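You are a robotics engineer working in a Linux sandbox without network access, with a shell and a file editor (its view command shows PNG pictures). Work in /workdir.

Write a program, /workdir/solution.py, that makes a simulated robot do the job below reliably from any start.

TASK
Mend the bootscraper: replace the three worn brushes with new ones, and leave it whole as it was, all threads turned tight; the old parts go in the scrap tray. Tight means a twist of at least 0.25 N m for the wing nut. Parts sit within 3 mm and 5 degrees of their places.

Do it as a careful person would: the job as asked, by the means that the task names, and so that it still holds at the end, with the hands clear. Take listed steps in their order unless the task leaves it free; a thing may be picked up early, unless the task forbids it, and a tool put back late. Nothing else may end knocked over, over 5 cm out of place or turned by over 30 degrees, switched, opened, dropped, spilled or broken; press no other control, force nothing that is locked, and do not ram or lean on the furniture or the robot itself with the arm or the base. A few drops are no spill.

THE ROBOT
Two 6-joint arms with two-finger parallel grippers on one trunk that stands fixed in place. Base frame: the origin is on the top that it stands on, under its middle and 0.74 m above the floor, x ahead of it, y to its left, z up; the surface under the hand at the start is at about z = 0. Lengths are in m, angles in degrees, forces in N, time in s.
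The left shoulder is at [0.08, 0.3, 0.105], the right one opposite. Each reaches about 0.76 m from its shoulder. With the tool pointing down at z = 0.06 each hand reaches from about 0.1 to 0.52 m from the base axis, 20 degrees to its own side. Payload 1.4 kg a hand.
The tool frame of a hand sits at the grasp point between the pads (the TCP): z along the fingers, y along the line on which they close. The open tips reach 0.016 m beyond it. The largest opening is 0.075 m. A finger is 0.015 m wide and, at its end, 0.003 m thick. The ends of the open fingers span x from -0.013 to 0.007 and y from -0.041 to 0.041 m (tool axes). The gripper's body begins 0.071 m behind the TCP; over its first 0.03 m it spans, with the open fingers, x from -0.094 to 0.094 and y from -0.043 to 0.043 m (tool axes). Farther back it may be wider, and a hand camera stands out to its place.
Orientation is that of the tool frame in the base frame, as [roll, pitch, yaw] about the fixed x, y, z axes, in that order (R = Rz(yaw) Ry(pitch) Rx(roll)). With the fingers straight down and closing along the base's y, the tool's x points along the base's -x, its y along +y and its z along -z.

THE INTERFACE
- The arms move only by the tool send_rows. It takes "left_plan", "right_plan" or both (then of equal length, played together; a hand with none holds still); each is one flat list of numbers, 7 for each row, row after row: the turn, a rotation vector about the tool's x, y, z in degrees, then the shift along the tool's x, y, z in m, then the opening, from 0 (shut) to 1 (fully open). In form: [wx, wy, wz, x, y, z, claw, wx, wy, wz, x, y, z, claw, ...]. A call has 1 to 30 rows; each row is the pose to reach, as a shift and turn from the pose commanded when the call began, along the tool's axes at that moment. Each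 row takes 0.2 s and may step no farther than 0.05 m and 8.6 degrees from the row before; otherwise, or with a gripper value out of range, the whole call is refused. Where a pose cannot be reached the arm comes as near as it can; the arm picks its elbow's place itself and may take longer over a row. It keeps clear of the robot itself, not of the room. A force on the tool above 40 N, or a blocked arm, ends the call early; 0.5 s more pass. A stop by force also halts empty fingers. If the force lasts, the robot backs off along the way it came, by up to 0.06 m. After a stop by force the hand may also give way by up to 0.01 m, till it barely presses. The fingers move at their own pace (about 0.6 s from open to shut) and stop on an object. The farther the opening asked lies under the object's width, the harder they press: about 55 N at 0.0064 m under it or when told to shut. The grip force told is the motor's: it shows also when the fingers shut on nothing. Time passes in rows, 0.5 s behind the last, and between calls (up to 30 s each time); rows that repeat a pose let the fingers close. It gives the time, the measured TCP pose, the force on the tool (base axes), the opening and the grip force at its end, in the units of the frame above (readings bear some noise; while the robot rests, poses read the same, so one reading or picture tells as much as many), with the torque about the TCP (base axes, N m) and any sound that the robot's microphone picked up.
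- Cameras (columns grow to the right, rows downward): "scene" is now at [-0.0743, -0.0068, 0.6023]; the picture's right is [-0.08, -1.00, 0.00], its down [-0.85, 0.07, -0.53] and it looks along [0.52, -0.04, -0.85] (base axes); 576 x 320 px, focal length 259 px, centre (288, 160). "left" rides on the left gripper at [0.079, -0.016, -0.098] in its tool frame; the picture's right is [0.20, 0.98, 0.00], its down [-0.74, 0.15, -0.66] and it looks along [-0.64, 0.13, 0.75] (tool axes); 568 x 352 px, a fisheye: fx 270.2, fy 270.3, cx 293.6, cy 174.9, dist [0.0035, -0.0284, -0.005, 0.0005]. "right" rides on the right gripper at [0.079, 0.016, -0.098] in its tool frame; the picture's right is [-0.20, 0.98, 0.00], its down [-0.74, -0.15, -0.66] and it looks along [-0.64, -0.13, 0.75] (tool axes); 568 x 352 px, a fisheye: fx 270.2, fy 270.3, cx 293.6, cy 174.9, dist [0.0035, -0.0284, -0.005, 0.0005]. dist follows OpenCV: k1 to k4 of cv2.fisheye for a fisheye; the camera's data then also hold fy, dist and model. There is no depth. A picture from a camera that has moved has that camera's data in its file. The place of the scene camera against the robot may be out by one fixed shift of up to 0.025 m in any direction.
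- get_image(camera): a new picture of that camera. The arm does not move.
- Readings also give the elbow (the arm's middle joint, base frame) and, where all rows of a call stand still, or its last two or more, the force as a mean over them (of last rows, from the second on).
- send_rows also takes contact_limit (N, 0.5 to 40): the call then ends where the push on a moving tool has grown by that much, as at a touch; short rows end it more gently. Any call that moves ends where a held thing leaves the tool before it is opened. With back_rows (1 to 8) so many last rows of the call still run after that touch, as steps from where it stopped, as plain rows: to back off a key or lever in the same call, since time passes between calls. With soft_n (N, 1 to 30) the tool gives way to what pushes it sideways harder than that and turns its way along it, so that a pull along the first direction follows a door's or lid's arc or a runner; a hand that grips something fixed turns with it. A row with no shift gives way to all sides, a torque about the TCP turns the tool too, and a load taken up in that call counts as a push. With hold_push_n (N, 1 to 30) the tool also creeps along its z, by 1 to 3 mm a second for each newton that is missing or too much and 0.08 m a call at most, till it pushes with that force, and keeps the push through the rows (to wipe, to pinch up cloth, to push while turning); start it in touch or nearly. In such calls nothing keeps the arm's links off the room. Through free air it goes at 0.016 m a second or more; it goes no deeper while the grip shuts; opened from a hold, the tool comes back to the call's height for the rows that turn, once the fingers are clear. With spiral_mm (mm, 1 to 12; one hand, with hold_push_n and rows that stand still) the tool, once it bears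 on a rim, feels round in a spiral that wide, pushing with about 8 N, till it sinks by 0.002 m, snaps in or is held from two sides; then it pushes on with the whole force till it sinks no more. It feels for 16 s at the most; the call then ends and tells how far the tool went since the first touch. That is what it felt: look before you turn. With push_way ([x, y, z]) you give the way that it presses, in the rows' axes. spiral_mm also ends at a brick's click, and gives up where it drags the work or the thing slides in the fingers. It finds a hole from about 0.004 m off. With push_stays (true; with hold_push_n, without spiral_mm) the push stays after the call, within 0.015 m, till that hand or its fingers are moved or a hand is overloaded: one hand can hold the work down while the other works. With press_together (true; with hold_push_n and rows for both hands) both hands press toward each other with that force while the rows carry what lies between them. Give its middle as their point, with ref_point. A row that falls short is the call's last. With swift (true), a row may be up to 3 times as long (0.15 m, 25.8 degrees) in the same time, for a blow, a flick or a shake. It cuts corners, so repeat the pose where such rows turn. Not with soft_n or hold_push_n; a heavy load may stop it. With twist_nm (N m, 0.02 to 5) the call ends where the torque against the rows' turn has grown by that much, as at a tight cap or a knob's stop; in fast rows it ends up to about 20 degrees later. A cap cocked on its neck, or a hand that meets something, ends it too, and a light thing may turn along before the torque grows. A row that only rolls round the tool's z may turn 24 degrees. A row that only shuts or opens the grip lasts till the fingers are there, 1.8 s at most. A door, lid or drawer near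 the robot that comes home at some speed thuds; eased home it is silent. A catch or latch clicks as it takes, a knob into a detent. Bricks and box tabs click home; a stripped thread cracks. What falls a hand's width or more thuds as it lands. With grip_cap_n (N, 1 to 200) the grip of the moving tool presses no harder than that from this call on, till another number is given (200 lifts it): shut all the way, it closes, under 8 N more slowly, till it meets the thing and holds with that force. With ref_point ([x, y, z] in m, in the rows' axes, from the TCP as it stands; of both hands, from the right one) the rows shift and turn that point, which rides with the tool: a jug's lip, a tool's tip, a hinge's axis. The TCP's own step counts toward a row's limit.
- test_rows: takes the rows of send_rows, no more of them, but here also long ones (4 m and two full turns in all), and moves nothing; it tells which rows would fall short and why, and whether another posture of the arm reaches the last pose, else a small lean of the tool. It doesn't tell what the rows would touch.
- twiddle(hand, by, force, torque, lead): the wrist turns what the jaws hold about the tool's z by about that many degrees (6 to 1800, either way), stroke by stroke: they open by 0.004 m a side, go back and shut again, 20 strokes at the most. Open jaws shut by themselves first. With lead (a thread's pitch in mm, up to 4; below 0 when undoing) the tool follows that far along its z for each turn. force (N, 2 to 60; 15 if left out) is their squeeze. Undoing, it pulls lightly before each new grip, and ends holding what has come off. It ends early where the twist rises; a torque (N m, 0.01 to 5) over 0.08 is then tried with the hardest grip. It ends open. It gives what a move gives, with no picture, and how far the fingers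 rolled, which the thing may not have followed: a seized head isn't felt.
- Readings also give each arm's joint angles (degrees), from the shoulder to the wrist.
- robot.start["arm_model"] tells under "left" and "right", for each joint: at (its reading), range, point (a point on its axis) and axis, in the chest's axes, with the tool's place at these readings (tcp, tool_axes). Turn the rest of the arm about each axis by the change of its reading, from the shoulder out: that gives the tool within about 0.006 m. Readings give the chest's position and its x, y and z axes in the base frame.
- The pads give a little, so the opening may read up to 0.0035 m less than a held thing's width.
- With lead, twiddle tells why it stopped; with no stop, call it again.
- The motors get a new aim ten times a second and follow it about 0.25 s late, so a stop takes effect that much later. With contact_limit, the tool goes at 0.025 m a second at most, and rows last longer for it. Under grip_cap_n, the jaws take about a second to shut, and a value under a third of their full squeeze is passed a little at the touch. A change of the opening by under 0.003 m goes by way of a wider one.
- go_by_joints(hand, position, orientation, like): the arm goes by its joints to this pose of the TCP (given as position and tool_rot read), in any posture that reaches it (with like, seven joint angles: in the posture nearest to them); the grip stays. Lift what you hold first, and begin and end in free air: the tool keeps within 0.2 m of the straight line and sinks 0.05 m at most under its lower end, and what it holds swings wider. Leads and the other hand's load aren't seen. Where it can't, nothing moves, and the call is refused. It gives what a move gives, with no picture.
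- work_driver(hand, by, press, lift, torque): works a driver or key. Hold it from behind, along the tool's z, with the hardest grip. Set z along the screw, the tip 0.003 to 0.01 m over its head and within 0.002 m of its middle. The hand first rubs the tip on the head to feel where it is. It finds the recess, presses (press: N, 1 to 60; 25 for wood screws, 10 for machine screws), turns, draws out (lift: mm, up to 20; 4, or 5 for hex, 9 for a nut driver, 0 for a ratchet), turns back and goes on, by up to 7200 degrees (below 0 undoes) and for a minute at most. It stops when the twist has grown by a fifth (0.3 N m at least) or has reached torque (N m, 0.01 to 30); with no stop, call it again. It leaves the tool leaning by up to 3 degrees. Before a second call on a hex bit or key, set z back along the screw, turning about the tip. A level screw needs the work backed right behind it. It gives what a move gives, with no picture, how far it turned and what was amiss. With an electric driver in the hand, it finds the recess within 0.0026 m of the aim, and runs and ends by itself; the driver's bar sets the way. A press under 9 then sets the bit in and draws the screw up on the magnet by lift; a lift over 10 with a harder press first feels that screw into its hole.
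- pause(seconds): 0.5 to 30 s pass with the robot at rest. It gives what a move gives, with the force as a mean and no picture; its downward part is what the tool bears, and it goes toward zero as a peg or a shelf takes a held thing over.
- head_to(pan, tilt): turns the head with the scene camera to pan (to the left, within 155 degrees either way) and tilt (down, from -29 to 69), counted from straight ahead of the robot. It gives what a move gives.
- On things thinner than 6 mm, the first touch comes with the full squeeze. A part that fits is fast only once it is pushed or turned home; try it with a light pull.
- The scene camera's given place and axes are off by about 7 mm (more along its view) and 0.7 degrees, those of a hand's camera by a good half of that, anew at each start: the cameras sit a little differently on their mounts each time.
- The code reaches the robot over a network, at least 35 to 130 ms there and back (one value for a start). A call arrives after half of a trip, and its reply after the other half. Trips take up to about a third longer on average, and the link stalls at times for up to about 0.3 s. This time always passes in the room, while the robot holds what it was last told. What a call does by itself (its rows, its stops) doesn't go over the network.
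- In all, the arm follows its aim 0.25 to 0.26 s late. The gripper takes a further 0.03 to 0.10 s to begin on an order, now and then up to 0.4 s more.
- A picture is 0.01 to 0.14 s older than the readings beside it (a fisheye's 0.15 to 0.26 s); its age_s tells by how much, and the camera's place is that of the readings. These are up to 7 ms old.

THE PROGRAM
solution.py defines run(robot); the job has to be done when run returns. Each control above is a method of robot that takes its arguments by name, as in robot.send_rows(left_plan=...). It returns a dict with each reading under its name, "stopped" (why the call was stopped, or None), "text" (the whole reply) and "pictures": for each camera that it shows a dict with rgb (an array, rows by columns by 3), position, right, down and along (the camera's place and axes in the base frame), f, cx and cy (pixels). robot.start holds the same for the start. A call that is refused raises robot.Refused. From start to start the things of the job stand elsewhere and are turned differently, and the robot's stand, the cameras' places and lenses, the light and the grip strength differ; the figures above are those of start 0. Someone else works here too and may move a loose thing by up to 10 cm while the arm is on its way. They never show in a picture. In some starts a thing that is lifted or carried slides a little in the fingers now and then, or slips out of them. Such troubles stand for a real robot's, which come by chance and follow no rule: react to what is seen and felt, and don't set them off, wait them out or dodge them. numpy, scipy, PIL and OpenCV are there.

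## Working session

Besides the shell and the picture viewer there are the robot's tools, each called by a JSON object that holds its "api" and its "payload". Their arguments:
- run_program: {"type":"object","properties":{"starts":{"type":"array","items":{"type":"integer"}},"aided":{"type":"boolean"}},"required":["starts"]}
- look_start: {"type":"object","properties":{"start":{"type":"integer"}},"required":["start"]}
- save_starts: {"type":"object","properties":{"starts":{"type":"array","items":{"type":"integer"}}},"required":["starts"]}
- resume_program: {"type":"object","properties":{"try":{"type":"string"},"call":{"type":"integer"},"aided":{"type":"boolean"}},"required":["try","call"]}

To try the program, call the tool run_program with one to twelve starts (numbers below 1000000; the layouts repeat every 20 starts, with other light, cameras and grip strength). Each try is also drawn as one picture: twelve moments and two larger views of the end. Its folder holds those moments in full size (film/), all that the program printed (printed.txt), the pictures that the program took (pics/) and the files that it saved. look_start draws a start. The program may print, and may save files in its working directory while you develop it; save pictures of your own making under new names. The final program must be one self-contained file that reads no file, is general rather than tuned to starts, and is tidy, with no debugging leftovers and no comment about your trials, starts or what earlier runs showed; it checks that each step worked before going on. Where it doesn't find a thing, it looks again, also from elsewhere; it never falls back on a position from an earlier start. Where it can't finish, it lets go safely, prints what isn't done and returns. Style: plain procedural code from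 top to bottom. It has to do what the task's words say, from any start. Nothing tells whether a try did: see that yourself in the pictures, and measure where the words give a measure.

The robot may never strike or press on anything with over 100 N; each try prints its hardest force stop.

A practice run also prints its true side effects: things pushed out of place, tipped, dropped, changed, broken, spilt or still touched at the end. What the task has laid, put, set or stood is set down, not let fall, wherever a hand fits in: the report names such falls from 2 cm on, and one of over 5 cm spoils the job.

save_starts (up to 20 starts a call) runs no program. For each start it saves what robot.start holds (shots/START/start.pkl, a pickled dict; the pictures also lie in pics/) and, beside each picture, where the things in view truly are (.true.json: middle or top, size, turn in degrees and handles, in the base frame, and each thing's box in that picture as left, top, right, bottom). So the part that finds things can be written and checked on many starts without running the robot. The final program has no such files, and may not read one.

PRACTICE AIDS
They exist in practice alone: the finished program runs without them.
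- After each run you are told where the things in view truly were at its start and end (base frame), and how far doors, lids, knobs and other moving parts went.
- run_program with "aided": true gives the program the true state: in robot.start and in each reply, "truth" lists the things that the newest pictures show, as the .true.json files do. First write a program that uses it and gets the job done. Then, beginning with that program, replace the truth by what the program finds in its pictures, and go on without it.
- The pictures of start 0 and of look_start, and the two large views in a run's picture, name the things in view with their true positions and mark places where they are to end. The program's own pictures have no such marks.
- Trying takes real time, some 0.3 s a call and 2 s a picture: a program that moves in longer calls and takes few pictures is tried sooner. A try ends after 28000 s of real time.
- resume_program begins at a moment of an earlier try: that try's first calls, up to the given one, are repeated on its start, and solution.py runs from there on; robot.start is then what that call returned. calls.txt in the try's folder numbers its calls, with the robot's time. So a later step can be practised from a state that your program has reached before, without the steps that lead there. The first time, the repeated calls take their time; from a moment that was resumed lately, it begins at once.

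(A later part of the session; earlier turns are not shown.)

```bash
cd /workdir/dev; cat d_track.py e_move.py
```

```text
# ---------------------------------------------------------------- what is where
# One Kalman filter holds the errors of both arms and of the scene camera, and the places (x, y, yaw) of the things.
# For each arm: joint offsets, play in the joints, the shift and tilt of its stand, and the camera's place on its mount.

OFFSETS, PLAY, SHIFT, TILT, CAMERA = slice(0, 6), slice(6, 12), slice(12, 15), slice(15, 17), slice(17, 23)
SCENE = np.arange(46, 52)
PLAY_SD = np.array([0.07, 0.05, 0.05, 0.08, 0.12, 0.1])
ARM_SD = np.r_[0.8, 0.4, 0.4, 3, 2.5, 3.5, PLAY_SD, [0.03] * 3, [0.012] * 2, [0.0035] * 3, [0.004] * 3]
SCENE_SD = np.r_[[0.016] * 3, [0.008] * 3]
SIGHT_SD = np.r_[[0.00015] * 3, [0.0012] * 3]
MOUNT = {"left": pose(rot([-0.5998, -0.4878, 1.3035]), [0.0786, -0.0162, -0.0973]),
         "right": pose(rot([-0.5153, -0.6327, 1.6894]), [0.0786, 0.0162, -0.0973])}

# A finger in mm, measured from its pad: two hulls around it, and the edges that the camera sees against the table.
FINGER_HULLS = [[(-8, 0, 16), (8, 0, 16), (8, 3, 16), (-8, 3, 16), (8, 8, -12), (8, 0, -12), (-28, 0, -12)],
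                [(8, 8, -12), (8, 0, -12), (-28, 0, -12), (8, 26, -55), (12, 26, -72), (9, 0, -72), (-52, 0, -47),
                 (-40, 28, -63)]]
FINGER_EDGES = [([(-4.0, 0, 15.9), (-14.1, 0, 5.5), (-40.7, 0, -31.6)], [(7, 1.5, 18.8), (7, 7.1, -11.9), (7, 21.8, -47.3)]),
                ([(-4.1, 0, 17.1), (-15.4, 0, 7.1), (-36.6, 0, -34.1)], [(7, 1.0, 21.1), (7, 7.1, -12.4), (7, 23.0, -50.3)])]

S = {}


def begin(robot):
    """Set up the filter. The arms' readings of the tool's position are right in their rest posture."""
    S.update(robot=robot, things={}, x=np.zeros(52), P=np.diag(np.r_[ARM_SD, ARM_SD, SCENE_SD] ** 2))
    S["arms"] = {name: new_arm(robot.start, name) for name in SIDE}
    for k, arm in enumerate(S["arms"].values()):
        arm.update(index=23 * k + np.arange(23), load=None, home=False)
        confirm(lambda x: tool(arm, x), arm["index"], np.array([0.002, 0.002, 0.002, 1, 1, 1]))


def mount(arm, x=None):
    return MOUNT[arm["name"]] @ nudge((S["x"] if x is None else x)[arm["index"]][CAMERA])


def stand(arm, errors):
    R, shoulder = rot([*errors[TILT], 0]), arm["points"][0]
    return pose(R, errors[SHIFT] + shoulder - R @ shoulder)


def tool(arm, x=None, q=None):
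    """Where the tool really is."""
    errors = (S["x"] if x is None else x)[arm["index"]]
    return stand(arm, errors) @ forward(arm, (arm["q"] if q is None else q) + errors[OFFSETS] + errors[PLAY])[0]


def eye(pic, x=None):
    """Where the camera really was when it took this picture."""
    x = S["x"] if x is None else x
    if pic["arm"]:
        return tool(pic["arm"], x, pic["q"]) @ mount(pic["arm"], x)
    return shift(*x[SCENE[:3]]) @ pic["given"] @ pose(rot(x[SCENE[3:]]))


def joints_for(arm, T, near=None):
    """The joint readings at which the tool is really at T, and the degrees left to the nearest limit."""
    errors = S["x"][arm["index"]]
    q, margin = inverse(arm, inv(stand(arm, errors)) @ T, near)
    q = q - errors[OFFSETS] - errors[PLAY]
    return q, min((q - arm["range"][:, 0]).min(), (arm["range"][:, 1] - q).min()) if margin > -99 else margin


def enter(name, kind, host=None, seat=None):
    """Enter a thing. Its host is the thing that it sits on, or the hand that holds it, or None; seat is its pose there."""
    S["things"][name] = dict(kind, name=name, index=len(S["x"]) + np.arange(3), host=host, seat=seat, lost=False,
                             askew=False, misses=0)
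    S["x"], S["P"] = np.pad(S["x"], (0, 3)), np.pad(S["P"], (0, 3))


def put(name, T, sd, sd_yaw):
    """Note that a thing lies by itself at T, known to within sd (m) and sd_yaw (degrees)."""
    S["things"][name].update(host=None, rest=inv(flat(T)) @ T)
    i = S["things"][name]["index"]
    S["x"][i] = T[0, 3], T[1, 3], heading(T)
    S["P"][i, :] = S["P"][:, i] = 0
    doubt(name, sd, sd_yaw)


def doubt(name, sd, sd_yaw):
    i = S["things"][name]["index"]
    S["P"][i, i] += np.square([sd, sd, sd_yaw])


def place(name, x=None):
    thing = S["things"][name]
    if thing["host"] in SIDE:
        return tool(S["arms"][thing["host"]], x) @ thing["seat"]
    if thing["host"]:
        return place(thing["host"], x) @ thing["seat"]
    px, py, yaw = (S["x"] if x is None else x)[thing["index"]]
    return shift(px, py) @ turn(z=yaw) @ thing["rest"]


def hosted(host):
    return [name for name, thing in S["things"].items() if thing["host"] == host]


def resting():
    """The things whose places are known and that no hand holds."""
    return [name for name, thing in S["things"].items() if thing["host"] not in SIDE and not thing["lost"]]


def assembly(name, key="boxes"):
    """The boxes or marks of a thing and of all that sits on it."""
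    parts = [S["things"][part] for part in hosted(name)]
    return S["things"][name][key] + [(*b[:3], b[3] * (part["kind"] == "side brush"))
                                     for part in parts for b in moved(part["seat"], part[key])]


def observe(model, index, match, least):
    """Match model(state), a pose in the camera's frame, to a picture. Returns the share matched.

    The filter is updated if that is at least least."""
    prior, H = model(S["x"]), np.zeros((6, len(S["x"])))
    for i in index:
        x = S["x"].copy()
        x[i] += 1e-4
        H[:, i] = unnudge(inv(prior) @ model(x)) / 1e-4
    covariance = H @ S["P"] @ H.T + np.diag(SIGHT_SD ** 2)
    T, after, share = match(prior, covariance)
    change, info = unnudge(inv(prior) @ T), inv(covariance)
    surprise = change @ info @ change
    log("   fit %.2f surprise %.1f" % (share, surprise), (1000 * change[:3]).round(1), np.degrees(change[3:]).round(1))  #D
    if surprise > 60:
        return 0.0
    if share >= least:
        gain = S["P"] @ H.T @ info
        S["x"] = S["x"] + gain @ change
        S["P"] = S["P"] - gain @ (covariance - after) @ gain.T
    return share


def confirm(model, index, sd):
    """Note that model(state), a pose, is right as it stands to within sd."""
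    observe(model, index, lambda prior, covariance: (prior, inv(inv(covariance) + np.diag(sd ** -2.0)), 1.0), 1)


def finger_points(hull, opening, side):
    corners = (np.array(hull) / 1000 + [0, opening / 2, 0]) * [1, side, 1]
    return np.concatenate([(t * corners[:, None] + (1 - t) * corners).reshape(-1, 3) for t in (0.25, 0.5)])


def scene_photo(pic=None):
    pic = classify(dict(pic or S["robot"].get_image(camera="scene")["pictures"]["scene"]))
    u, _, vt = np.linalg.svd(np.c_[pic["right"], pic["down"], pic["along"]])
    pic.update(arm=None, index=SCENE, given=pose(u @ vt, pic["position"]))
    pic["camera"] = eye(pic)
    note_photo(pic)  #D
    return pic


def masked(arm, pic, opening, load):
    """A picture from this hand's camera, with the hand itself and this load masked out."""
    hidden = np.zeros(pic["rgb"].shape[:2], np.uint8)
    solids = [finger_points(hull, opening, side) for hull in FINGER_HULLS for side in (-1, 1)]
    for points in solids + [apply(load["seat"], cloud([b])) for b in (load["boxes"] if load else [])]:
        uv = pixels(pic, apply(inv(mount(arm)), points))
        cv2.fillConvexPoly(hidden, cv2.convexHull(np.round(uv).astype(np.int32)), 1)
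    hidden[292:, 120:480] = 1
    v, u = np.indices(hidden.shape)
    hidden[np.hypot(u - pic["cx"], v - pic["cy"]) > 272] = 1
    return dict(pic, arm=arm, index=arm["index"], q=arm["q"], camera=tool(arm) @ mount(arm),
                hidden=cv2.dilate(hidden, cv2.getStructuringElement(cv2.MORPH_ELLIPSE, (11, 11))) > 0)


def photo(arm):
    """A picture from this hand's camera, once the arm is at rest. It also tells how the load sits in the fingers."""
    update(S["robot"].pause(seconds=0.5))
    check_load(arm)
    pic = classify(dict(S["robot"].get_image(camera=arm["name"])["pictures"][arm["name"]]))
    pic = masked(arm, pic, arm["gap"], None)
    note_photo(pic)  #D
    if arm["load"] and arm["load"]["slides"]:
        see_load(pic)
    return masked(arm, pic, arm["gap"], arm["load"])


def see_fingers(pic):
    """Find the camera's place on the hand from the outline of the open fingers."""
    arm, pic = pic["arm"], dict(pic, hidden=np.zeros_like(pic["hidden"]))
    points, directions = [], []
    for side, (pad_edge, back_edge) in zip((arm["side"], -arm["side"]), FINGER_EDGES):
        for edge, counts, outward in (pad_edge, (4, 25), -side), (back_edge, (14, 18), side):
            corners = (np.array(edge) / 1000 + [0, arm["gap"] / 2, 0]) * [1, side, 1]
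            for a, b, count in zip(corners, corners[1:], counts):
                points += [a + t * (b - a) for t in np.linspace(0, 1, count + 2)[1:-1]]
                directions += [outward * (b - a)] * count
    points, directions = np.array(points), np.array(directions)

    def shape(T):
        return points, edge_normals(pic, T, points, directions), np.full(len(points), DARK)

    return observe(lambda x: inv(mount(arm, x)), arm["index"][CAMERA], lambda *prior: fit(pic, *prior, shape), 0.7) >= 0.7


def surroundings(pic, name):
    """All that is at rest but this thing and what sits on it, in the camera's frame."""
    back = inv(eye(pic))
    return [(back @ place(other), S["things"][other]["boxes"]) for other in resting()
            if name not in (other, S["things"][other]["host"])]


def features(pic, name):
    """Functions from a thing's pose in the camera's frame to its outline and its tufts, with all else in the way."""
    boxes, others = assembly(name), surroundings(pic, name)
    gaps = S["things"][name]["kind"] == "new brush" and (lambda T: find_gaps(pic, T, [(T, boxes), *others]))
    return lambda T: outline(pic, T, boxes, others), gaps


def sighting(pic, name):
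    """A thing's pose in the camera's frame as a function of the state, and the states that it depends on."""
    return lambda x: inv(eye(pic, x)) @ place(name, x), np.r_[pic["index"], S["things"][name]["index"]]


def see(pic, name, least):
    """Find a standing thing in the picture by its outline, near where it is expected. Returns the share matched."""
    log("  see", name)  #D
    return observe(*sighting(pic, name), lambda *prior: fit(pic, *prior, *features(pic, name)), least)


def measure(pic, name, sd, drops=(None,)):
    """A part's pose by this picture alone, tried from these depths under its expected place, and the share matched."""
    prior = inv(eye(pic)) @ place(name)
    fits = [fit(pic, prior, np.diag(sd ** 2), *features(pic, name), None if drop is None else prior @ shift(z=-drop))
            for drop in drops]
    T, after, share = max(fits, key=lambda result: result[2])
    change = unnudge(inv(prior) @ T)  #D
    log("  measure", name, ["%.2f" % f[2] for f in fits], (1000 * change[:3]).round(1), np.degrees(change[3:]).round(1), "sd", (1000 * np.sqrt(np.diag(after))[:3]).round(1))  #D
    return eye(pic) @ T, share


def see_load(pic):
    """Measure where a held brush sits in the fingers, since it may have slid down in them."""
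    arm, thing = pic["arm"], pic["arm"]["load"]
    T, share = measure(pic, thing["name"], np.r_[0.0015, 0.001, 0.005, 0.01, 0.04, 0.01], thing["slides"])
    if share > (0.6 if thing["kind"] == "new brush" else 0.4):
        thing["seat"] = inv(tool(arm)) @ T


# ---------------------------------------------------------------- moving

def update(reply):
    """Take in a reply. The play of a joint that has moved is unknown again."""
    for arm in S["arms"].values():
        before = arm["q"]
        take_readings(arm, reply)
        kept = np.exp(-np.abs(arm["q"] - before) / 2)
        i = arm["index"][PLAY]
        S["x"][i] *= kept
        S["P"][i, :] *= kept[:, None]
        S["P"][:, i] *= kept
        S["P"][i, i] += (1 - kept ** 2) * PLAY_SD ** 2
    return reply


def holds(arm, width, play=0.004):
    return abs(arm["gap"] - width) < play and arm["squeeze"] > 5


def lose_track(name):
    """Note that a part is no longer held or seated, but lies somewhere near where it was."""
    thing = S["things"][name]
    if thing["host"] in SIDE:
        S["arms"][thing["host"]]["load"] = None
    put(name, place(name), 0.003, 3)
    thing["lost"] = True


def check_load(arm):
    """Raise Trouble if the load has left the fingers, or hangs in them otherwise than it was taken."""
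    thing = arm["load"]
    if thing and not holds(arm, arm["held gap"], 0.0025):
        update(S["robot"].pause(seconds=1))
        if arm["gap"] < 0.002 or arm["squeeze"] < 5:
            lose_track(thing["name"])
            raise Trouble("the %s slipped out of the fingers" % thing["name"])
        if not holds(arm, arm["held gap"], 0.0025):
            arm["held gap"] = arm["gap"]
            thing.update(askew=True, seat=thing["seat"] @ shift(z=-0.005))
            raise Trouble("the %s has shifted in the fingers" % thing["name"])


def plan_for(arm, aims):
    """Joint aims as rows, with rotation vectors that run on past half a turn."""
    plan, turned = [], np.zeros(3)
    for aim in aims:
        row = unnudge(inv(arm["sent"]) @ forward(arm, aim)[0])
        turned = row[3:] * (1 - 2 * np.pi / norm(row[3:])) if norm(row[3:] - turned) > np.pi else row[3:]
        plan += [*np.degrees(turned), *row[:3], np.clip(arm["opening"] / OPEN, 0, 1)]
    return {arm["name"] + "_plan": [float(v) for v in plan]}


def settle(arm):
    """Make the pose where the arm is its commanded pose."""
    position, orientation, angles = arm["told"]
    try:
        update(S["robot"].go_by_joints(hand=arm["name"], position=position, orientation=orientation, like=angles))
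    except S["robot"].Refused:
        log("REFUSED")  #D
        return
    arm["aim"] = inverse(arm, pose_from(position, orientation), arm["motors"])[0]
    arm.update(sent=forward(arm, arm["aim"])[0], jolted=False)


def send(arm, aims, opening=None, **options):
    """Send joint aims as rows. Returns why the arm was stopped, or None."""
    arm.update(opening=arm["opening"] if opening is None else opening, home=False)
    rows, last, scale = [], arm["aim"], 3 if options.get("swift") else 1
    for aim in aims:
        distance, degrees = apart(forward(arm, last)[0], forward(arm, aim)[0])
        rows += list(np.linspace(last, aim, int(max(distance / 0.047, degrees / 8.3) / scale) + 2)[1:])
        last = aim
    for first in range(0, len(rows), 30):
        try:
            reply = update(S["robot"].send_rows(**plan_for(arm, rows[first:first + 30]), **options))
        except S["robot"].Refused as refusal:
            raise Trouble("a move was refused: %s" % refusal)
        arm["aim"] = rows[first:first + 30][-1]
        arm["sent"] = forward(arm, arm["aim"])[0]
        note_move(arm, reply, options)  #D
        stopped = reply["stopped"] or next((key for key in reply if "out of reach" in key), None)
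        if stopped:
            arm.update(aim=arm["motors"], sent=arm["read"], jolted=True)
        if stopped and not reply["stopped"]:
            settle(arm)
        check_load(arm)
        if stopped:
            return stopped
    return None


def strain(arm, q, press=0.0):
    """How far the motors must be aimed past q to bear the hand and its load, and to press down with this force."""
    T, J = forward(arm, q)
    lift = np.array([0, 0, arm["load"]["weight"] if arm["load"] else 0])
    lever = T[:3, :3] @ arm["load"]["seat"][:3, 3] if arm["load"] else np.zeros(3)
    return J.T @ np.r_[lift - [0, 0, press], np.cross(lever, lift)] / STIFFNESS - sag(arm, q)


def follow_joints(arm, path, opening=None, press=0.0, **options):
    """Follow joint readings, one a row, aiming ahead of friction and load."""
    q, aims = arm["q"], []
    lead = arm["aim"] - q - strain(arm, q)
    for goal in path:
        lag = FRICTION + BACKLASH + DRAG * (reach(arm, forward(arm, goal)[0]) - 0.2)
        lead = np.clip(lead + 8 * (goal - q), -lag, lag)
        aims.append(np.clip(goal + lead + strain(arm, goal, press), *(arm["range"] + [0.2, -0.2]).T))
        q = goal
    return send(arm, aims, opening, **options)


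def leaned(arm, T, margin=2.0, near=None):
    """The joint readings for T, with the tool leaned away from the shoulder, or else towards it, till T is reached."""
    out = rad(bearing(arm, T @ shift(z=-0.18)))
    for way in 1, -1:
        angle = 0.0
        while angle < 55:
            tilt = rot(way * rad(angle) * np.array([np.sin(out), -np.cos(out), 0]))
            q, left = joints_for(arm, pose(tilt @ T[:3, :3], T[:3, 3]), near)
            if left >= margin:
                return q
            angle += np.clip((margin - left) / 1.5, 0.1, 5)
    raise Trouble("the %s hand cannot reach %s" % (arm["name"], T[:3, 3].round(2)))


def joint_path(arm, poses, margin):
    path = [arm["q"]]
    for T in poses:
        path.append(leaned(arm, T, margin, path[-1]))
    return path[1:]


def follow(arm, poses, opening=None, **options):
    """Follow true tool poses, one a row."""
    return follow_joints(arm, joint_path(arm, poses, 0.8), opening, **options)


def line(A, B, step):
    """Poses in a straight line from just after A to B."""
    distance, degrees = apart(A, B)
    return [blend(A, B, t) for t in np.linspace(0, 1, int(max(distance, degrees / 240) / step) + 2)[1:]]


def go(arm, *goals, step=0.02, **options):
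    """Go straight from pose to pose."""
    stopped = follow(arm, [T for A, B in zip((tool(arm), *goals), goals) for T in line(A, B, step)], **options)
    log("    off", (1000 * (tool(arm) - goals[-1])[:3, 3]).round(1), np.degrees(rotvec(tool(arm)[:3, :3] @ goals[-1][:3, :3].T)).round(1))  #D
    return stopped


def grip(arm, opening):
    return send(arm, [arm["aim"]], opening)


def within_reach(arm, poses):
    """Whether the arm takes all these poses without coming near a joint's limit or folding up."""
    return all(margin > 2 and q[2] > 33 and abs(q[5]) < 103 for q, margin in (joints_for(arm, T) for T in poses))


def allowed(arm, poses):
    """Whether the robot's own check lets the arm pass through these poses."""
    make_way(arm)
    stops = [arm["aim"], *(leaned(arm, T) for T in poses)]
    path = [q for a, b in zip(stops, stops[1:]) for q in np.linspace(a, b, 7)[1:]]
    text = S["robot"].test_rows(**plan_for(arm, path))["text"]
    log("  TEST", (1000 * poses[-1][:3, 3]).round(), text[:300])  #D
    return "every row is in reach" in text


# ---------------------------------------------------------------- keeping clear

BODY = np.r_[cloud([box((-0.094, 0.094), (-0.043, 0.043), (-0.11, -0.071), DARK)], 0.018),
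             cloud([box((-0.085, 0), (-0.04, 0.04), (-0.2, -0.135), DARK)], 0.04)]
ROBOT = [box((-0.1, 0.05), (-0.05, 0.05), (0, 0.7), UNKNOWN), box((-1, -0.04), (-1, 1), (0, 0.005), UNKNOWN)] + [
    part for y in (-0.3, 0.3) for part in (box((0.02, 0.1), (y - 0.105, y + 0.105), (0, 0.02), UNKNOWN),
                                           box((0, 0.115), (y - 0.055, y + 0.055), (0, 0.16), UNKNOWN))]
LEAFLET = [box((0.135, 0.4), (-0.31, 0.31), (0, 0.5), UNKNOWN)]
TABLE_TOP = [(np.eye(4), [box((-1, 1), (-1, 1), (-1, 0), TABLE)])]
MAP_CELL, MAP_SIZE = 0.004, 500


def hand_points(opening, end=0.01):
    """Points all over the hand, up to this far beyond the TCP."""
    fingers = np.concatenate([finger_points(hull, opening, side) for hull in FINGER_HULLS for side in (-1, 1)])
    return np.r_[BODY, np.unique(fingers[fingers[:, 2] < end].round(4), axis=0)]


def bulk(arm, opening):
    """Points all over the hand and what it holds."""
    held = [apply(arm["load"]["seat"], cloud(arm["load"]["boxes"]))] if arm["load"] else []
    return np.concatenate([hand_points(opening), *held])


def obstacles():
    """The robot's own stand, what lies beyond the table's ends, and the things at rest: poses with boxes."""
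    beyond = [box((-1, 1), (end, 3 * end), (0, 1), UNKNOWN) for end in S["ends"].values()]
    return [(np.eye(4), ROBOT + beyond)] + [(place(name), S["things"][name]["boxes"]) for name in resting()]


def spread(poses, points):
    """These points at each of these poses."""
    poses = np.array(poses)
    return points @ poses[:, :3, :3].transpose(0, 2, 1) + poses[:, None, :3, 3]


def clearance(poses, points, reserved=()):
    """For each pose, how near these points come to an obstacle."""
    points, room = spread(poses, points), np.full(len(poses), 0.1)
    for T, boxes in [*reserved, *obstacles()]:
        x, y, z = np.moveaxis(apply(inv(T), points), -1, 0)
        for low, high, _, _ in boxes:
            gaps = [np.abs(v - (a + b) / 2) - (b - a) / 2 for v, a, b in zip((x, y, z), low, high)]
            room = np.minimum(room, np.maximum(np.maximum(gaps[0], gaps[1]), gaps[2]).min(1))
    return room


def intrusion(poses, points):
    """For each pose, how far these points reach into the space behind the bootscraper, where its leaflet leans."""
    if "base" not in S["things"]:
        return np.zeros(len(poses))
    x, y, z = np.moveaxis(spread(inv(place("base")) @ poses, points), -1, 0)
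    return np.maximum(np.minimum(x - 0.125 - 0.7 * z, 0.31 - np.abs(y)).max(1), 0)


def cells(points):
    return np.clip(points[..., :2] / MAP_CELL + MAP_SIZE / 2 + 0.5, 0, MAP_SIZE - 1).astype(np.int32)


def other_arm(arm):
    return S["arms"]["left" if arm["name"] == "right" else "right"]


def relief():
    """A map of the heights of the obstacles."""
    heights = np.zeros((MAP_SIZE, MAP_SIZE), np.float32)
    solids = [apply(T, cloud([b], 9)) for T, boxes in obstacles() for b in boxes]
    for corners in sorted(solids, key=lambda corners: corners[:, 2].max()):
        cv2.fillConvexPoly(heights, cv2.convexHull(cells(corners)), corners[:, 2].max())
    return heights


def skyline():
    """A map of the heights at which a hand and its load pass safely over the table."""
    return cv2.dilate(relief(), cv2.getStructuringElement(cv2.MORPH_ELLIPSE, (7, 7))) + 0.022


def lack_of_height(sky, poses, points):
    """For each pose, by how much it would have to rise for these points to be above the skyline."""
    points = spread(poses, points)
    x, y = np.moveaxis(cells(points), -1, 0)
    return (sky[y, x] - points[..., 2]).max(1)


def yaw_of(arm, T):
    """The tool's yaw, counted the way round that the wrist takes."""
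    return bearing(arm, T) + wrap(heading(T @ turn(y=180)) - bearing(arm, T))


def route(arm, A, B, via, share, sky, points):
    """Poses from above A to above B, as low as is safe, with this share of the turn done at via. Returns cost, poses."""
    yaws, knots = [yaw_of(arm, A), yaw_of(arm, B)], np.array([[*A[:2, 3], 0], [*via, share], [*B[:2, 3], 1]])
    first, last = (turn(z=-yaw)[:3, :3] @ T[:3, :3] for yaw, T in zip(yaws, (A, B)))
    tilt, steps = rotvec(first.T @ last), [knots[:1]]
    for a, b in zip(knots, knots[1:]):
        degrees = (b - a)[2] * np.hypot(yaws[1] - yaws[0], np.degrees(norm(tilt)))
        steps.append(np.linspace(a, b, 2 * int(max(norm((b - a)[:2]) / 0.034, degrees / 7.5) + 0.99) + 1)[1:])
    x, y, t = np.concatenate(steps).T
    yaw, poses = np.interp(t, [0, 1], yaws), np.tile(np.eye(4), (len(t), 1, 1))
    poses[:, :3, :3] = (Rotation.from_rotvec(np.outer(rad(yaw), [0, 0, 1])).as_matrix() @ first
                        @ Rotation.from_rotvec(np.outer(t, tilt)).as_matrix())
    poses[:, 0, 3], poses[:, 1, 3] = x, y
    need = np.pad(lack_of_height(sky, poses, points), 1)
    need, poses, yaw = np.max([need[:-2], need[1:-1], need[2:]], 0)[::2], poses[::2], yaw[::2]
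    z = np.clip(need, 0 if arm["load"] else np.clip(min(A[2, 3], B[2, 3]), 0.1, 0.15), 0.22)
    z[0], z[-1] = max(z[0], A[2, 3]), max(z[-1], B[2, 3])
    poses[:, 2, 3] = z = (z - 0.025 * np.abs(np.subtract.outer(range(len(z)), range(len(z))))).max(1)
    out = poses[:, :2, 3] - arm["points"][0][:2]
    far, wrist = norm(out, axis=1), np.abs(yaw - np.degrees(np.arctan2(out[:, 1], out[:, 0])))
    stretch = far + 1.25 * np.maximum(z, 0.06) - 0.34 * (out * poses[:, :2, 2]).sum(1) / far - 0.52
    crowding = 0.2 - norm(poses[:, :2, 3] - other_arm(arm)["read"][:2, 3], axis=1)
    faults = need - z, 0.17 - far, (wrist - 102) / 500, stretch / 4, crowding, intrusion(poses, points)
    heights = np.r_[z, np.arange(z[0], A[2, 3], -0.03), np.arange(z[-1], B[2, 3], -0.03)]
    return (0.04 + heights ** 2 * (16 if arm["load"] else 1)).sum() + 30 * np.maximum(faults, 0).sum(), list(poses)


def way_to(arm, T, opening=None):
    """Joint readings along the cheapest of many routes through free air to T, or None."""
    A, sky, points = tool(arm), skyline(), bulk(arm, max(opening or 0, arm["gap"]))
    routes, best = [(0, [A])], (np.inf, None)
    if norm((T - A)[:2, 3]) > 0.025 or apart(A, T)[1] > 15:
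        vias = [(A + T)[:2, 3] / 2 + (x, y) for x in ticks(0.19, 0.06) for y in ticks(0.19, 0.06)] + [A[:2, 3], T[:2, 3]]
        routes = sorted((route(arm, A, T, via, share, sky, points) for via in vias for share in (0, 0.5, 1)),
                        key=lambda choice: choice[0])
    for cost, poses in routes[:25]:
        if cost < best[0]:
            rise = line(A, poses[0], 0.03) if poses[0][2, 3] > A[2, 3] + 0.003 else []
            try:
                path = joint_path(arm, rise + poses[1:] + line(poses[-1], T, 0.03), 2)
            except Trouble:
                continue
            true = np.array([tool(arm, q=q) for q in path])
            cruise = slice(len(rise), len(rise) + len(poses) - 2)
            lack = np.maximum(lack_of_height(sky, true, points), 0)[cruise]
            if cost + 30 * lack.sum() < best[0] and (lack.sum() < 0.02 or clearance(true, points)[cruise].min() > 0):
                best = cost + 30 * lack.sum(), path
                info = "top %.0f lack %.0f rows %d" % (1000 * true[:, 2, 3].max(), 1000 * max(lack, default=0), len(path))  #D
    if best[1]: log(" travel cost %.2f" % best[0], info)  #D
    return best[1]


def travel(arm, T, opening=None):
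    if arm["jolted"]:
        settle(arm)
    path = way_to(arm, T, opening)
    if not path:
        raise Trouble("the %s arm finds no way to %s" % (arm["name"], T[:3, 3].round(2)))
    if follow_joints(arm, path, opening) or apart(tool(arm), T)[0] > 0.015:
        raise Trouble("the %s arm was held up on its way" % arm["name"])


def go_home(arm):
    if not arm["home"]:
        T = shift(0.2, arm["side"] * np.clip(abs(S["ends"][arm["name"]]) - 0.15, 0.3, 0.44), 0.15)
        travel(arm, T @ down(yaw=bearing(arm, T)))
        arm["home"] = True


def make_way(arm):
    go_home(other_arm(arm))
```

```bash
cd /workdir/dev; cat f_find.py f_search.py
```

```text
# ---------------------------------------------------------------- finding things

def spots(pics, kind, centre, radius, z=0.0, marks=None):
    """Poses at which the pictures show a thing of this kind, best first."""
    if not kind["marks"]:
        found = [hit for pic in pics if pic["arm"] for hit in spot_nut(pic, centre, min(radius, 0.15), z, 0.35)]
    else:
        found = spot(pics, marks or kind["marks"], kind["period"], centre, radius, z, kind.get("least", 0.3))
    log("  spots", [("%.2f" % score, (1000 * T[:3, 3]).round(), round(heading(T))) for score, T in found[:5]])  #D
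    return [T for _, T in found if 0 < T[0, 3] < 0.75 and S["ends"]["right"] - 0.1 < T[1, 3] < S["ends"]["left"] + 0.1]


def can_look(arm, T, sky, points):
    """Whether these points of the hand and its load have room at T."""
    return 0.15 < reach(arm, T) < 0.55 and lack_of_height(sky, [T], points)[0] < 0.005 and not intrusion([T], points)[0]


def views(centre):
    """Ever more pictures of the table: from the head, then from the hands, beginning near this point."""
    for arm in S["arms"].values():
        go_home(arm)
    yield scene_photo()
    posts = [(arm, shift(*arm["points"][0][:2]) @ turn(z=yaw) @ down(distance, 0, 0.15)) for arm in S["arms"].values()
             for distance, step in ((0.2, 45), (0.33, 30)) for yaw in range(-90, 91, step)]
    visited = []
    for arm, T in sorted(posts, key=lambda post: norm(post[1][:2, 3] - centre)):
        if (all(apart(T, other)[0] > 0.1 for other in visited) and can_look(arm, T, skyline(), bulk(arm, OPEN))
                and allowed(arm, [T])):
            visited.append(T)
            travel(arm, T)
            yield photo(arm)


def respot(pic, name, radius):
    """Search a picture for a standing thing within this radius of where it was."""
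    thing, was, least = S["things"][name], place(name), 0.55 if pic["arm"] else 0.35
    twins = [place(other) for other in resting() if other != name and S["things"][other]["kind"] == thing["kind"]]
    for T in spots([pic], thing, was[:2, 3], radius, was[2, 3], assembly(name, "marks")):
        if all(apart(T, twin)[0] > apart(T, was)[0] for twin in twins):
            before, turned = (S["x"].copy(), S["P"].copy()), heading(was) - heading(T)
            put(name, T @ turn(z=turned - wrap(turned, thing["period"])), 0.1, 30)
            sd = 0.0005 if thing["kind"] == "nut" else 0.01
            confirm(*sighting(pic, name), np.array([sd, sd, 1, 1, 1, rad(4)]))
            if not thing["boxes"][0][3] or see(pic, name, least) >= least:
                return True
            S["x"], S["P"] = before
    return False


def vagueness(pic, goal):
    """How ill a picture taken from there would tell where goal lies on the base (m)."""
    seen = inv(eye(pic)) @ place("base")
    edges, normals, colours = features(pic, "base")[0](seen)
    edges, normals = edges[colours == BLUE], normals[colours == BLUE]
    prior_info = np.diag(np.r_[0.01, 0.01, 0.005, 0.015, 0.015, 0.04] ** -2.0)
    info = align(pic, seen, edges, normals, pixels(pic, apply(seen, edges)), seen, prior_info, 1)[1]
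    lever = np.c_[np.eye(3), -cross_matrix(apply(inv(place("base")), goal[:3, 3]))]
    return np.sqrt(np.trace(lever @ inv(info) @ lever.T))


def lookouts(arm, name, goal, opening):
    """Poses near goal for looking at a thing, best first. A load is kept level and low."""
    sky, points, options, wide = skyline(), bulk(arm, opening), [], name == "base"
    pic = masked(arm, S["robot"].start["pictures"][arm["name"]], opening, arm["load"])
    level = flat(goal @ turn(y=180)) @ shift(z=goal[2, 3])
    hand = inv(level) @ goal if arm["load"] else down(lean=-10)
    poses = [level @ shift(-back, aside, up) @ turn(z=yaw) @ hand for back in (0.04, 0.08, 0.12, 0.18, 0)[:4 + wide]
             for up in (0.08, 0.055, 0.04)[:3 if wide or arm["load"] else 1:1 + wide]
             for aside in (0, 0.07, -0.07, 0.14, -0.14)[:1 + 4 * wide] for yaw in (0, 30, -30)[:1 + 2 * wide]]
    costs = [apart(T, goal)[0] / 150 + apart(T, goal)[1] / 80000 + bool(arm["load"]) * (T - goal)[2, 3] / 40 for T in poses]
    for k in np.argsort(costs):
        if poses[k][2, 3] > 0.2 or len(options) > 2 and costs[k] + 0.001 > min(options)[0]:
            continue
        try:
            pic["q"] = leaned(arm, poses[k])
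        except Trouble:
            continue
        T = tool(arm, q=pic["q"])
        if can_look(arm, T, sky, points):
            options.append((costs[k] + (vagueness(pic, goal) if wide else 0), len(options), T))
    log("  lookouts", len(options), [("%.1f" % (1000 * o[0]), (1000 * (inv(level) @ o[2])[:3, 3]).round(), round(heading(inv(level) @ o[2] @ turn(y=180)))) for o in sorted(options)[:2]])  #D
    return [T for _, _, T in sorted(options)]


def find(arm, name, goal, opening=None):
    """Go and find a thing on which the hand is to work at goal. If it is not near its place, raise Trouble."""
    make_way(arm)
    thing, was = S["things"][name], place(name)
    options = lookouts(arm, name, goal, opening or arm["gap"]) if thing["marks"] else []
    options, looks = options[:12] + [shift(z=thing.get("hover", 0.08)) @ goal], 0
    for T in options:
        if looks < 2 and (T is options[-1] or allowed(arm, [T])):
            travel(arm, T, opening)
            pic, looks = photo(arm), looks + 1
            if name == "base" and see(pic, name, 0.65) >= 0.65 or respot(pic, name, 0.05) or respot(pic, name, 0.2):
                break
    else:
        if "width" in thing:
            lose_track(name)
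        elif not any(respot(other, name, 0.25) for other in views(was[:2, 3])):
            raise Missing("the %s is nowhere to be seen" % name)
        raise Trouble("the %s was not at its place" % name)
    distance, degrees = apart(was, place(name))
    if distance > 0.025 or degrees > (12 if thing["marks"] else 35):
        raise Trouble("the %s was not at its place" % name)


def check_place(arm, name):
    """Take a last look from close by, and raise Trouble if the thing is no longer where it was found."""
    pic, was = photo(arm), place(name)
    if S["things"][name]["boxes"][0][3]:
        there = see(pic, name, 0.7) > (0.35 if name == "base" else 0.5)
    else:
        there = any(apart(T, was)[0] < 0.015 for T in spots([pic], S["things"][name], was[:2, 3], 0.03, was[2, 3]))
    if not there:
        doubt(name, 0.01, 5)
        raise Trouble("the %s has been moved" % name)


def table_end(pics, side):
    """How far the bare table goes on beside a shoulder."""
    ys = side * np.arange(0.42, 0.8, 0.005)
    bare = np.max([overhead(pic, pic["maps"][GREY], np.arange(-0.02, 0.03, 0.005), ys, 0) for pic in pics], 0)
    return ys[np.argmax(np.r_[bare.mean(1)[:-1], 0] < 0.3)] - 0.015 * side


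def survey():
    """Gauge the hand cameras, and find the bootscraper, the tray and the new brushes."""
    pics = [scene_photo(S["robot"].start["pictures"]["scene"])]
    update(S["robot"].head_to(pan=0, tilt=60))
    pics.append(scene_photo())
    S["ends"] = {name: table_end(pics, side) for name, side in SIDE.items()}
    log("ENDS", S["ends"])  #D
    for arm in S["arms"].values():
        go(arm, shift(z=0.05) @ tool(arm), step=0.03)
        for x in 0.2, 0.24, 0.17:
            travel(arm, down(0.22, 0.3 * arm["side"], 0.16))
            go(arm, down(x, 0.3 * arm["side"], 0.11, 0, -15), step=0.03)
            if see_fingers(photo(arm)):
                break
        go_home(arm)
    sides = [mark for seat in SIDE_SEATS.values() for mark in moved(seat, SIDE_BRUSH["marks"][:1])]
    wanted = [(["base"], BASE, BASE["marks"] + sides), (["tray"], TRAY, None),
              (["new brush %d" % k for k in (1, 2, 3)], NEW_BRUSH, None)]
    for pic in views((0.35, 0.3)):
        pics.append(pic)
        for names, kind, marks in wanted:
            found = [] if names[0] in S["things"] else spots(pics, kind, (0.33, 0.05), 0.6, 0, marks)
            for name, T in zip(names, found if len(found) >= len(names) else []):
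                enter(name, kind)
                put(name, T, 0.03, 4)
        if all(names[0] in S["things"] for names, _, _ in wanted):
            break
    else:
        raise Missing("the bootscraper, the tray or a new brush is nowhere to be seen")
    for k, seat in enumerate(SOLE_SEATS):
        enter("worn brush %d" % (k + 1), WORN_BRUSH, "base", seat)
    for side in SIDE:
        enter(side + " side brush", SIDE_BRUSH, "base", SIDE_SEATS[side])
        enter(side + " wing nut", NUT, "base", NUT_SEATS[side])
    for name in hosted(None):
        respot(pics[2], name, 0.02)


# ---------------------------------------------------------------- searching for a part that fell

LOOKALIKES = {WOOD: (WOOD, WORN, UNKNOWN), BROWN: (WOOD, WORN, UNKNOWN), GREEN: (GREEN,), DARK: (DARK, WORN, UNKNOWN),
              STEEL: (DARK, UNKNOWN)}


def corners_of(thing):
    return np.concatenate([corners for corners, _ in thing["solids"]])


def size_of(thing):
    """The middle of a part, half its height and half its length."""
    low, high = corners_of(thing).min(0), corners_of(thing).max(0)
    return (low + high) / 2, (high - low)[2] / 2, high[0]


def skin(thing, count, random):
    """Points evenly spread over a part's surface: points, normals, colours."""
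    hulls, samples = [ConvexHull(corners) for corners, _ in thing["solids"]], []
    for hull, (corners, colour) in zip(hulls, thing["solids"]):
        faces = corners[hull.simplices]
        areas = np.cumsum(norm(np.cross(faces[:, 1] - faces[:, 0], faces[:, 2] - faces[:, 0]), axis=1) / 2)
        chosen = np.searchsorted(areas, np.arange(0, hull.area * 0.999, sum(h.area for h in hulls) / count))
        points = (random.dirichlet([1, 1, 1], len(chosen))[:, :, None] * faces[chosen]).sum(1)
        normals = hull.equations[chosen, :3]
        outside = np.all([(np.c_[points + 1e-4 * normals, np.ones(len(points))] @ h.equations.T).max(1) > 0 for h in hulls], 0)
        bore = (colour == STEEL) & (norm(points[:, :2], axis=1) < 0.0042)
        samples.append(np.c_[points, normals, np.full(len(points), colour)][outside & ~bore])
    points, normals, colours = np.split(np.concatenate(samples).astype(np.float32), [3, 6], 1)
    return points, normals, colours[:, 0].astype(int)


def evidence(pic, name, centre):
    """Add to a picture how far off the known things are, and where it shows the part's colours (1) or not (-1)."""
    height, width = pic["hidden"].shape
    uv = np.stack(np.meshgrid(np.arange(0.5, width, 2), np.arange(0.5, height, 2)), -1).reshape(-1, 2)
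    scene = [(inv(eye(pic)) @ T, boxes) for T, boxes in [*obstacles(), (place("base"), LEAFLET)]]
    depth, expected = (v.reshape(height // 2, -1).repeat(2, 0).repeat(2, 1) for v in cast(scene, rays(pic, uv)))
    distance = norm(eye(pic)[:3, 3] - centre)
    gains = np.zeros((UNKNOWN, height, width), np.float32)
    for _, colour in S["things"][name]["solids"]:
        shown, alike = pic["maps"][colour], np.isin(expected, LOOKALIKES[colour]).astype(np.uint8)
        if colour == STEEL:
            shown = cv2.morphologyEx(shown, cv2.MORPH_TOPHAT, np.ones([int(0.022 * pic["f"] / distance)] * 2))
            shown *= 1 - cv2.dilate(pic["maps"][BLUE], np.ones((7, 7)))
        gains[colour] = (shown * (2 - cv2.dilate(alike, np.ones((5, 5)))) - 1) * ~pic["hidden"]
    gains[:, [0, -1]] = gains[:, :, [0, -1]] = 0
    return dict(pic, camera=eye(pic), depth=depth, gains=gains, distance=distance)


def look_up(pic, X):
    """The rows and columns of points in the camera's frame, and whether nothing known hides them."""
    u, v = np.clip(pixels(pic, X.reshape(-1, 3)) + 0.5, 0, np.array(pic["depth"].shape[::-1]) - 1).astype(int).T
    v, u = v.reshape(X.shape[:-1]), u.reshape(X.shape[:-1])
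    return v, u, pic["depth"][v, u] > norm(X, axis=-1) - 0.006


def hunches(pics, name, centre, radius):
    """Points on the table and the things where the pictures show most of a part's colours: values, points."""
    thing = S["things"][name]
    half, colours = size_of(thing)[1], [colour for _, colour in thing["solids"] if colour != DARK]
    x, y = np.meshgrid(centre[0] + ticks(radius, half / 6), centre[1] + ticks(radius, half / 6))
    points = np.stack([x, y, 0 * x], -1)
    ground = relief()[tuple(np.moveaxis(cells(points), -1, 0)[::-1])]
    points[..., 2] = ground + half
    shown, count = 0, 0.3
    for pic in pics:
        v, u, seen = look_up(pic, apply(inv(pic["camera"]), points))
        gain = pic["gains"][colours].max(0)[v, u] * seen
        shown, count = shown + gain.clip(0, 1), count + np.abs(gain)
    values = cv2.GaussianBlur((shown / count) ** 2, (0, 0), 3)
    ok = (ground < 0.11) & (x > -0.04) & (x < 0.65)
    return values[ok], points[ok]


def rate(pics, poses, points, normals, colours):
    """For each pose of a part, how much of it the pictures show, less what they deny. Steel shows where it mirrors the sky."""
    total = 0
    for pic in pics:
        T = (inv(pic["camera"]) @ poses).astype(np.float32)
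        X, outward = spread(T, points), normals @ T[:, :3, :3].transpose(0, 2, 1)
        distance = norm(X, axis=2)
        facing = np.maximum(-(X * outward).sum(2) / distance, 0)
        up = pic["camera"][2, :3].astype(np.float32)
        shows = (colours != STEEL) | (X @ up / distance + 2 * facing * (outward @ up) > 0)
        v, u, seen = look_up(pic, X)
        total += (pic["gains"][colours, v, u] * seen * shows * facing * (pic["distance"] / distance) ** 2).mean(1)
    return 4 * total / len(pics) - 20 * np.maximum(-0.002 - spread(poses, points)[..., 2].min(1), 0)


def locate(pics, name, centre, radius):
    """The best rating that a part gets from these pictures, any way up, and its pose then."""
    thing, random = S["things"][name], np.random.default_rng(0)
    (middle, half, length), pics = size_of(thing), [evidence(pic, name, centre) for pic in pics]
    values, points = hunches(pics, name, centre, radius)
    count, odds = 6000, values ** 3 + 1e-12
    angles = np.c_[random.uniform(0, 360, count), random.normal(0, 10, count), random.uniform(0, 360, count)]
    poses = np.tile(np.eye(4), (count, 1, 1))
    poses[:, :3, :3] = Rotation.from_euler("xyz", angles, degrees=True).as_matrix()
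    poses[:, :3, 3] = points[random.choice(len(points), count, p=odds / odds.sum())]
    poses = poses[np.argsort(-rate(pics, poses @ shift(*-middle), *skin(thing, 150, random)))]
    for kept, samples, scale in [(60, 200, 1)] * 4 + [(30, 300, 0.5)] * 4 + [(10, 800, 0.25)] * 4 + [(3, 2500, 0.1)] * 5:
        steps = random.normal(0, scale, (kept, 30, 6)) * [0.2 * length, half / 2, half / 2, 0.5, 0.5 * half / length, 0.5 * half / length]
        steps *= random.random((kept, 30, 6)) < 0.5
        steps[:, :4] = np.outer([0, 1, 2, 3], [0, 0, 0, np.pi / 2, 0, 0])
        steps[:, 4:6] = [0, 0, 0, 0, np.pi, 0], [0, 0, 0, 0, 0, np.pi]
        tried = np.array([[T @ nudge(step) for step in row] for T, row in zip(poses, steps)])
        ratings = rate(pics, tried.reshape(-1, 4, 4) @ shift(*-middle), *skin(thing, samples, random)).reshape(kept, -1)
        poses = tried[range(kept), ratings.argmax(1)][np.argsort(-ratings.max(1))]
    return ratings.max(), poses[0] @ shift(*-middle)


def close_ups(centre, length):
    """Pictures from several sides of a part that lies at centre."""
    sky, points, pics = skyline(), hand_points(OPEN), []
    for arm in sorted(S["arms"].values(), key=lambda arm: reach(arm, shift(*centre))):
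        for aside in (-50, 0, 50) if len(pics) < 2 else ():
            facing = shift(*centre) @ turn(z=bearing(arm, shift(*centre)) + aside)
            for lean in 5, 15, 25, 35, -10:
                T = facing @ turn(y=-lean) @ down(-0.3 * length, 0, 0.03 + length)
                T = shift(z=np.clip(lack_of_height(sky, [T], points)[0], 0, 0.1)) @ T
                if can_look(arm, T, sky, points) and within_reach(arm, [T]) and allowed(arm, [T]):
                    travel(arm, T, OPEN)
                    pics.append(photo(arm))
                    see(pics[-1], "base", 0.7)
                    break
    return pics


def inspect(name, centre):
    """Look closely at a place, and again if the part shows off to one side. Returns its rating and pose."""
    (middle, _, length), found = size_of(S["things"][name]), (0.0, None)
    for _ in range(2):
        pics = close_ups(centre, length)
        found = locate(pics, name, centre, 0.08 + length) if pics else found
        log("  INSPECT", name, (1000 * centre).round(), len(pics), "rating %.2f" % found[0], *([(1000 * apply(found[1], middle)).round(), "yaw %.0f tilt %.0f" % (heading(found[1]), tilt_of(found[1]))] if pics else []))  #D
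        if found[0] < 0.08 or norm(apply(found[1], middle) - centre) < 0.02 + length / 4:
            break
        centre = apply(found[1], middle)
    return found


def guesses(name):
    """Ever more places where a lost part may lie, beginning under the place where it last was."""
    middle, half, _ = size_of(S["things"][name])
    was = apply(place(name), middle)
    was[2] = min(relief()[tuple(cells(was)[::-1])], SIDE_TOP) + half
    tried = [was]
    yield was
    for pic in views(was[:2]):
        values, points = hunches([evidence(pic, name, was)], name, was, 0.45)
        values /= 1 + (norm(points - was, axis=1) / 0.3) ** 2
        for least in 0.06, 0.2:
            values *= np.min([norm((points - other)[:, :2], axis=1) for other in tried], 0) > 0.05
            log("  hunch %.2f" % values.max(), (1000 * points[values.argmax()]).round())  #D
            if values.max() > least:
                tried.append(points[values.argmax()])
                yield tried[-1]


def search(name):
    """Find a lost part, and note whether it is back in a seat, stands on the table or lies askew."""
    thing, rating, T = S["things"][name], 0.0, None
    for centre in guesses(name):
        rating, T = max((rating, T), inspect(name, centre), key=lambda found: found[0])
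        if rating > 0.2 + 0.05 * thing["misses"]:
            break
    if rating < 0.12:
        raise Missing("the %s is nowhere to be seen" % name)
    if thing["kind"] == "worn brush":
        middle = shift(*size_of(thing)[0])
        T = min((T @ middle @ turn(x=roll) @ inv(middle) for roll in (0, 90, 180, 270)), key=tilt_of)
    stands = abs(T[2, 3]) < 0.007 and tilt_of(T) < (25 if thing["kind"] == "nut" else 10) and thing["misses"] < 3
    put(name, flat(T) if stands else T, 0.002, 2)
    thing.update(lost=False, askew=not stands)
    for seat in ways_round(thing, SEATS[thing["kind"]]):
        distance, degrees = apart(T, place("base") @ seat)
        if distance < 0.008 and degrees < 6:
            thing.update(host="base", seat=seat, askew=False)
    log("  FOUND", name, "rating %.2f" % rating, "host", thing["host"], "askew", thing["askew"], "tilt %.0f" % tilt_of(T))  #D
    note_truth(name)  #D
```

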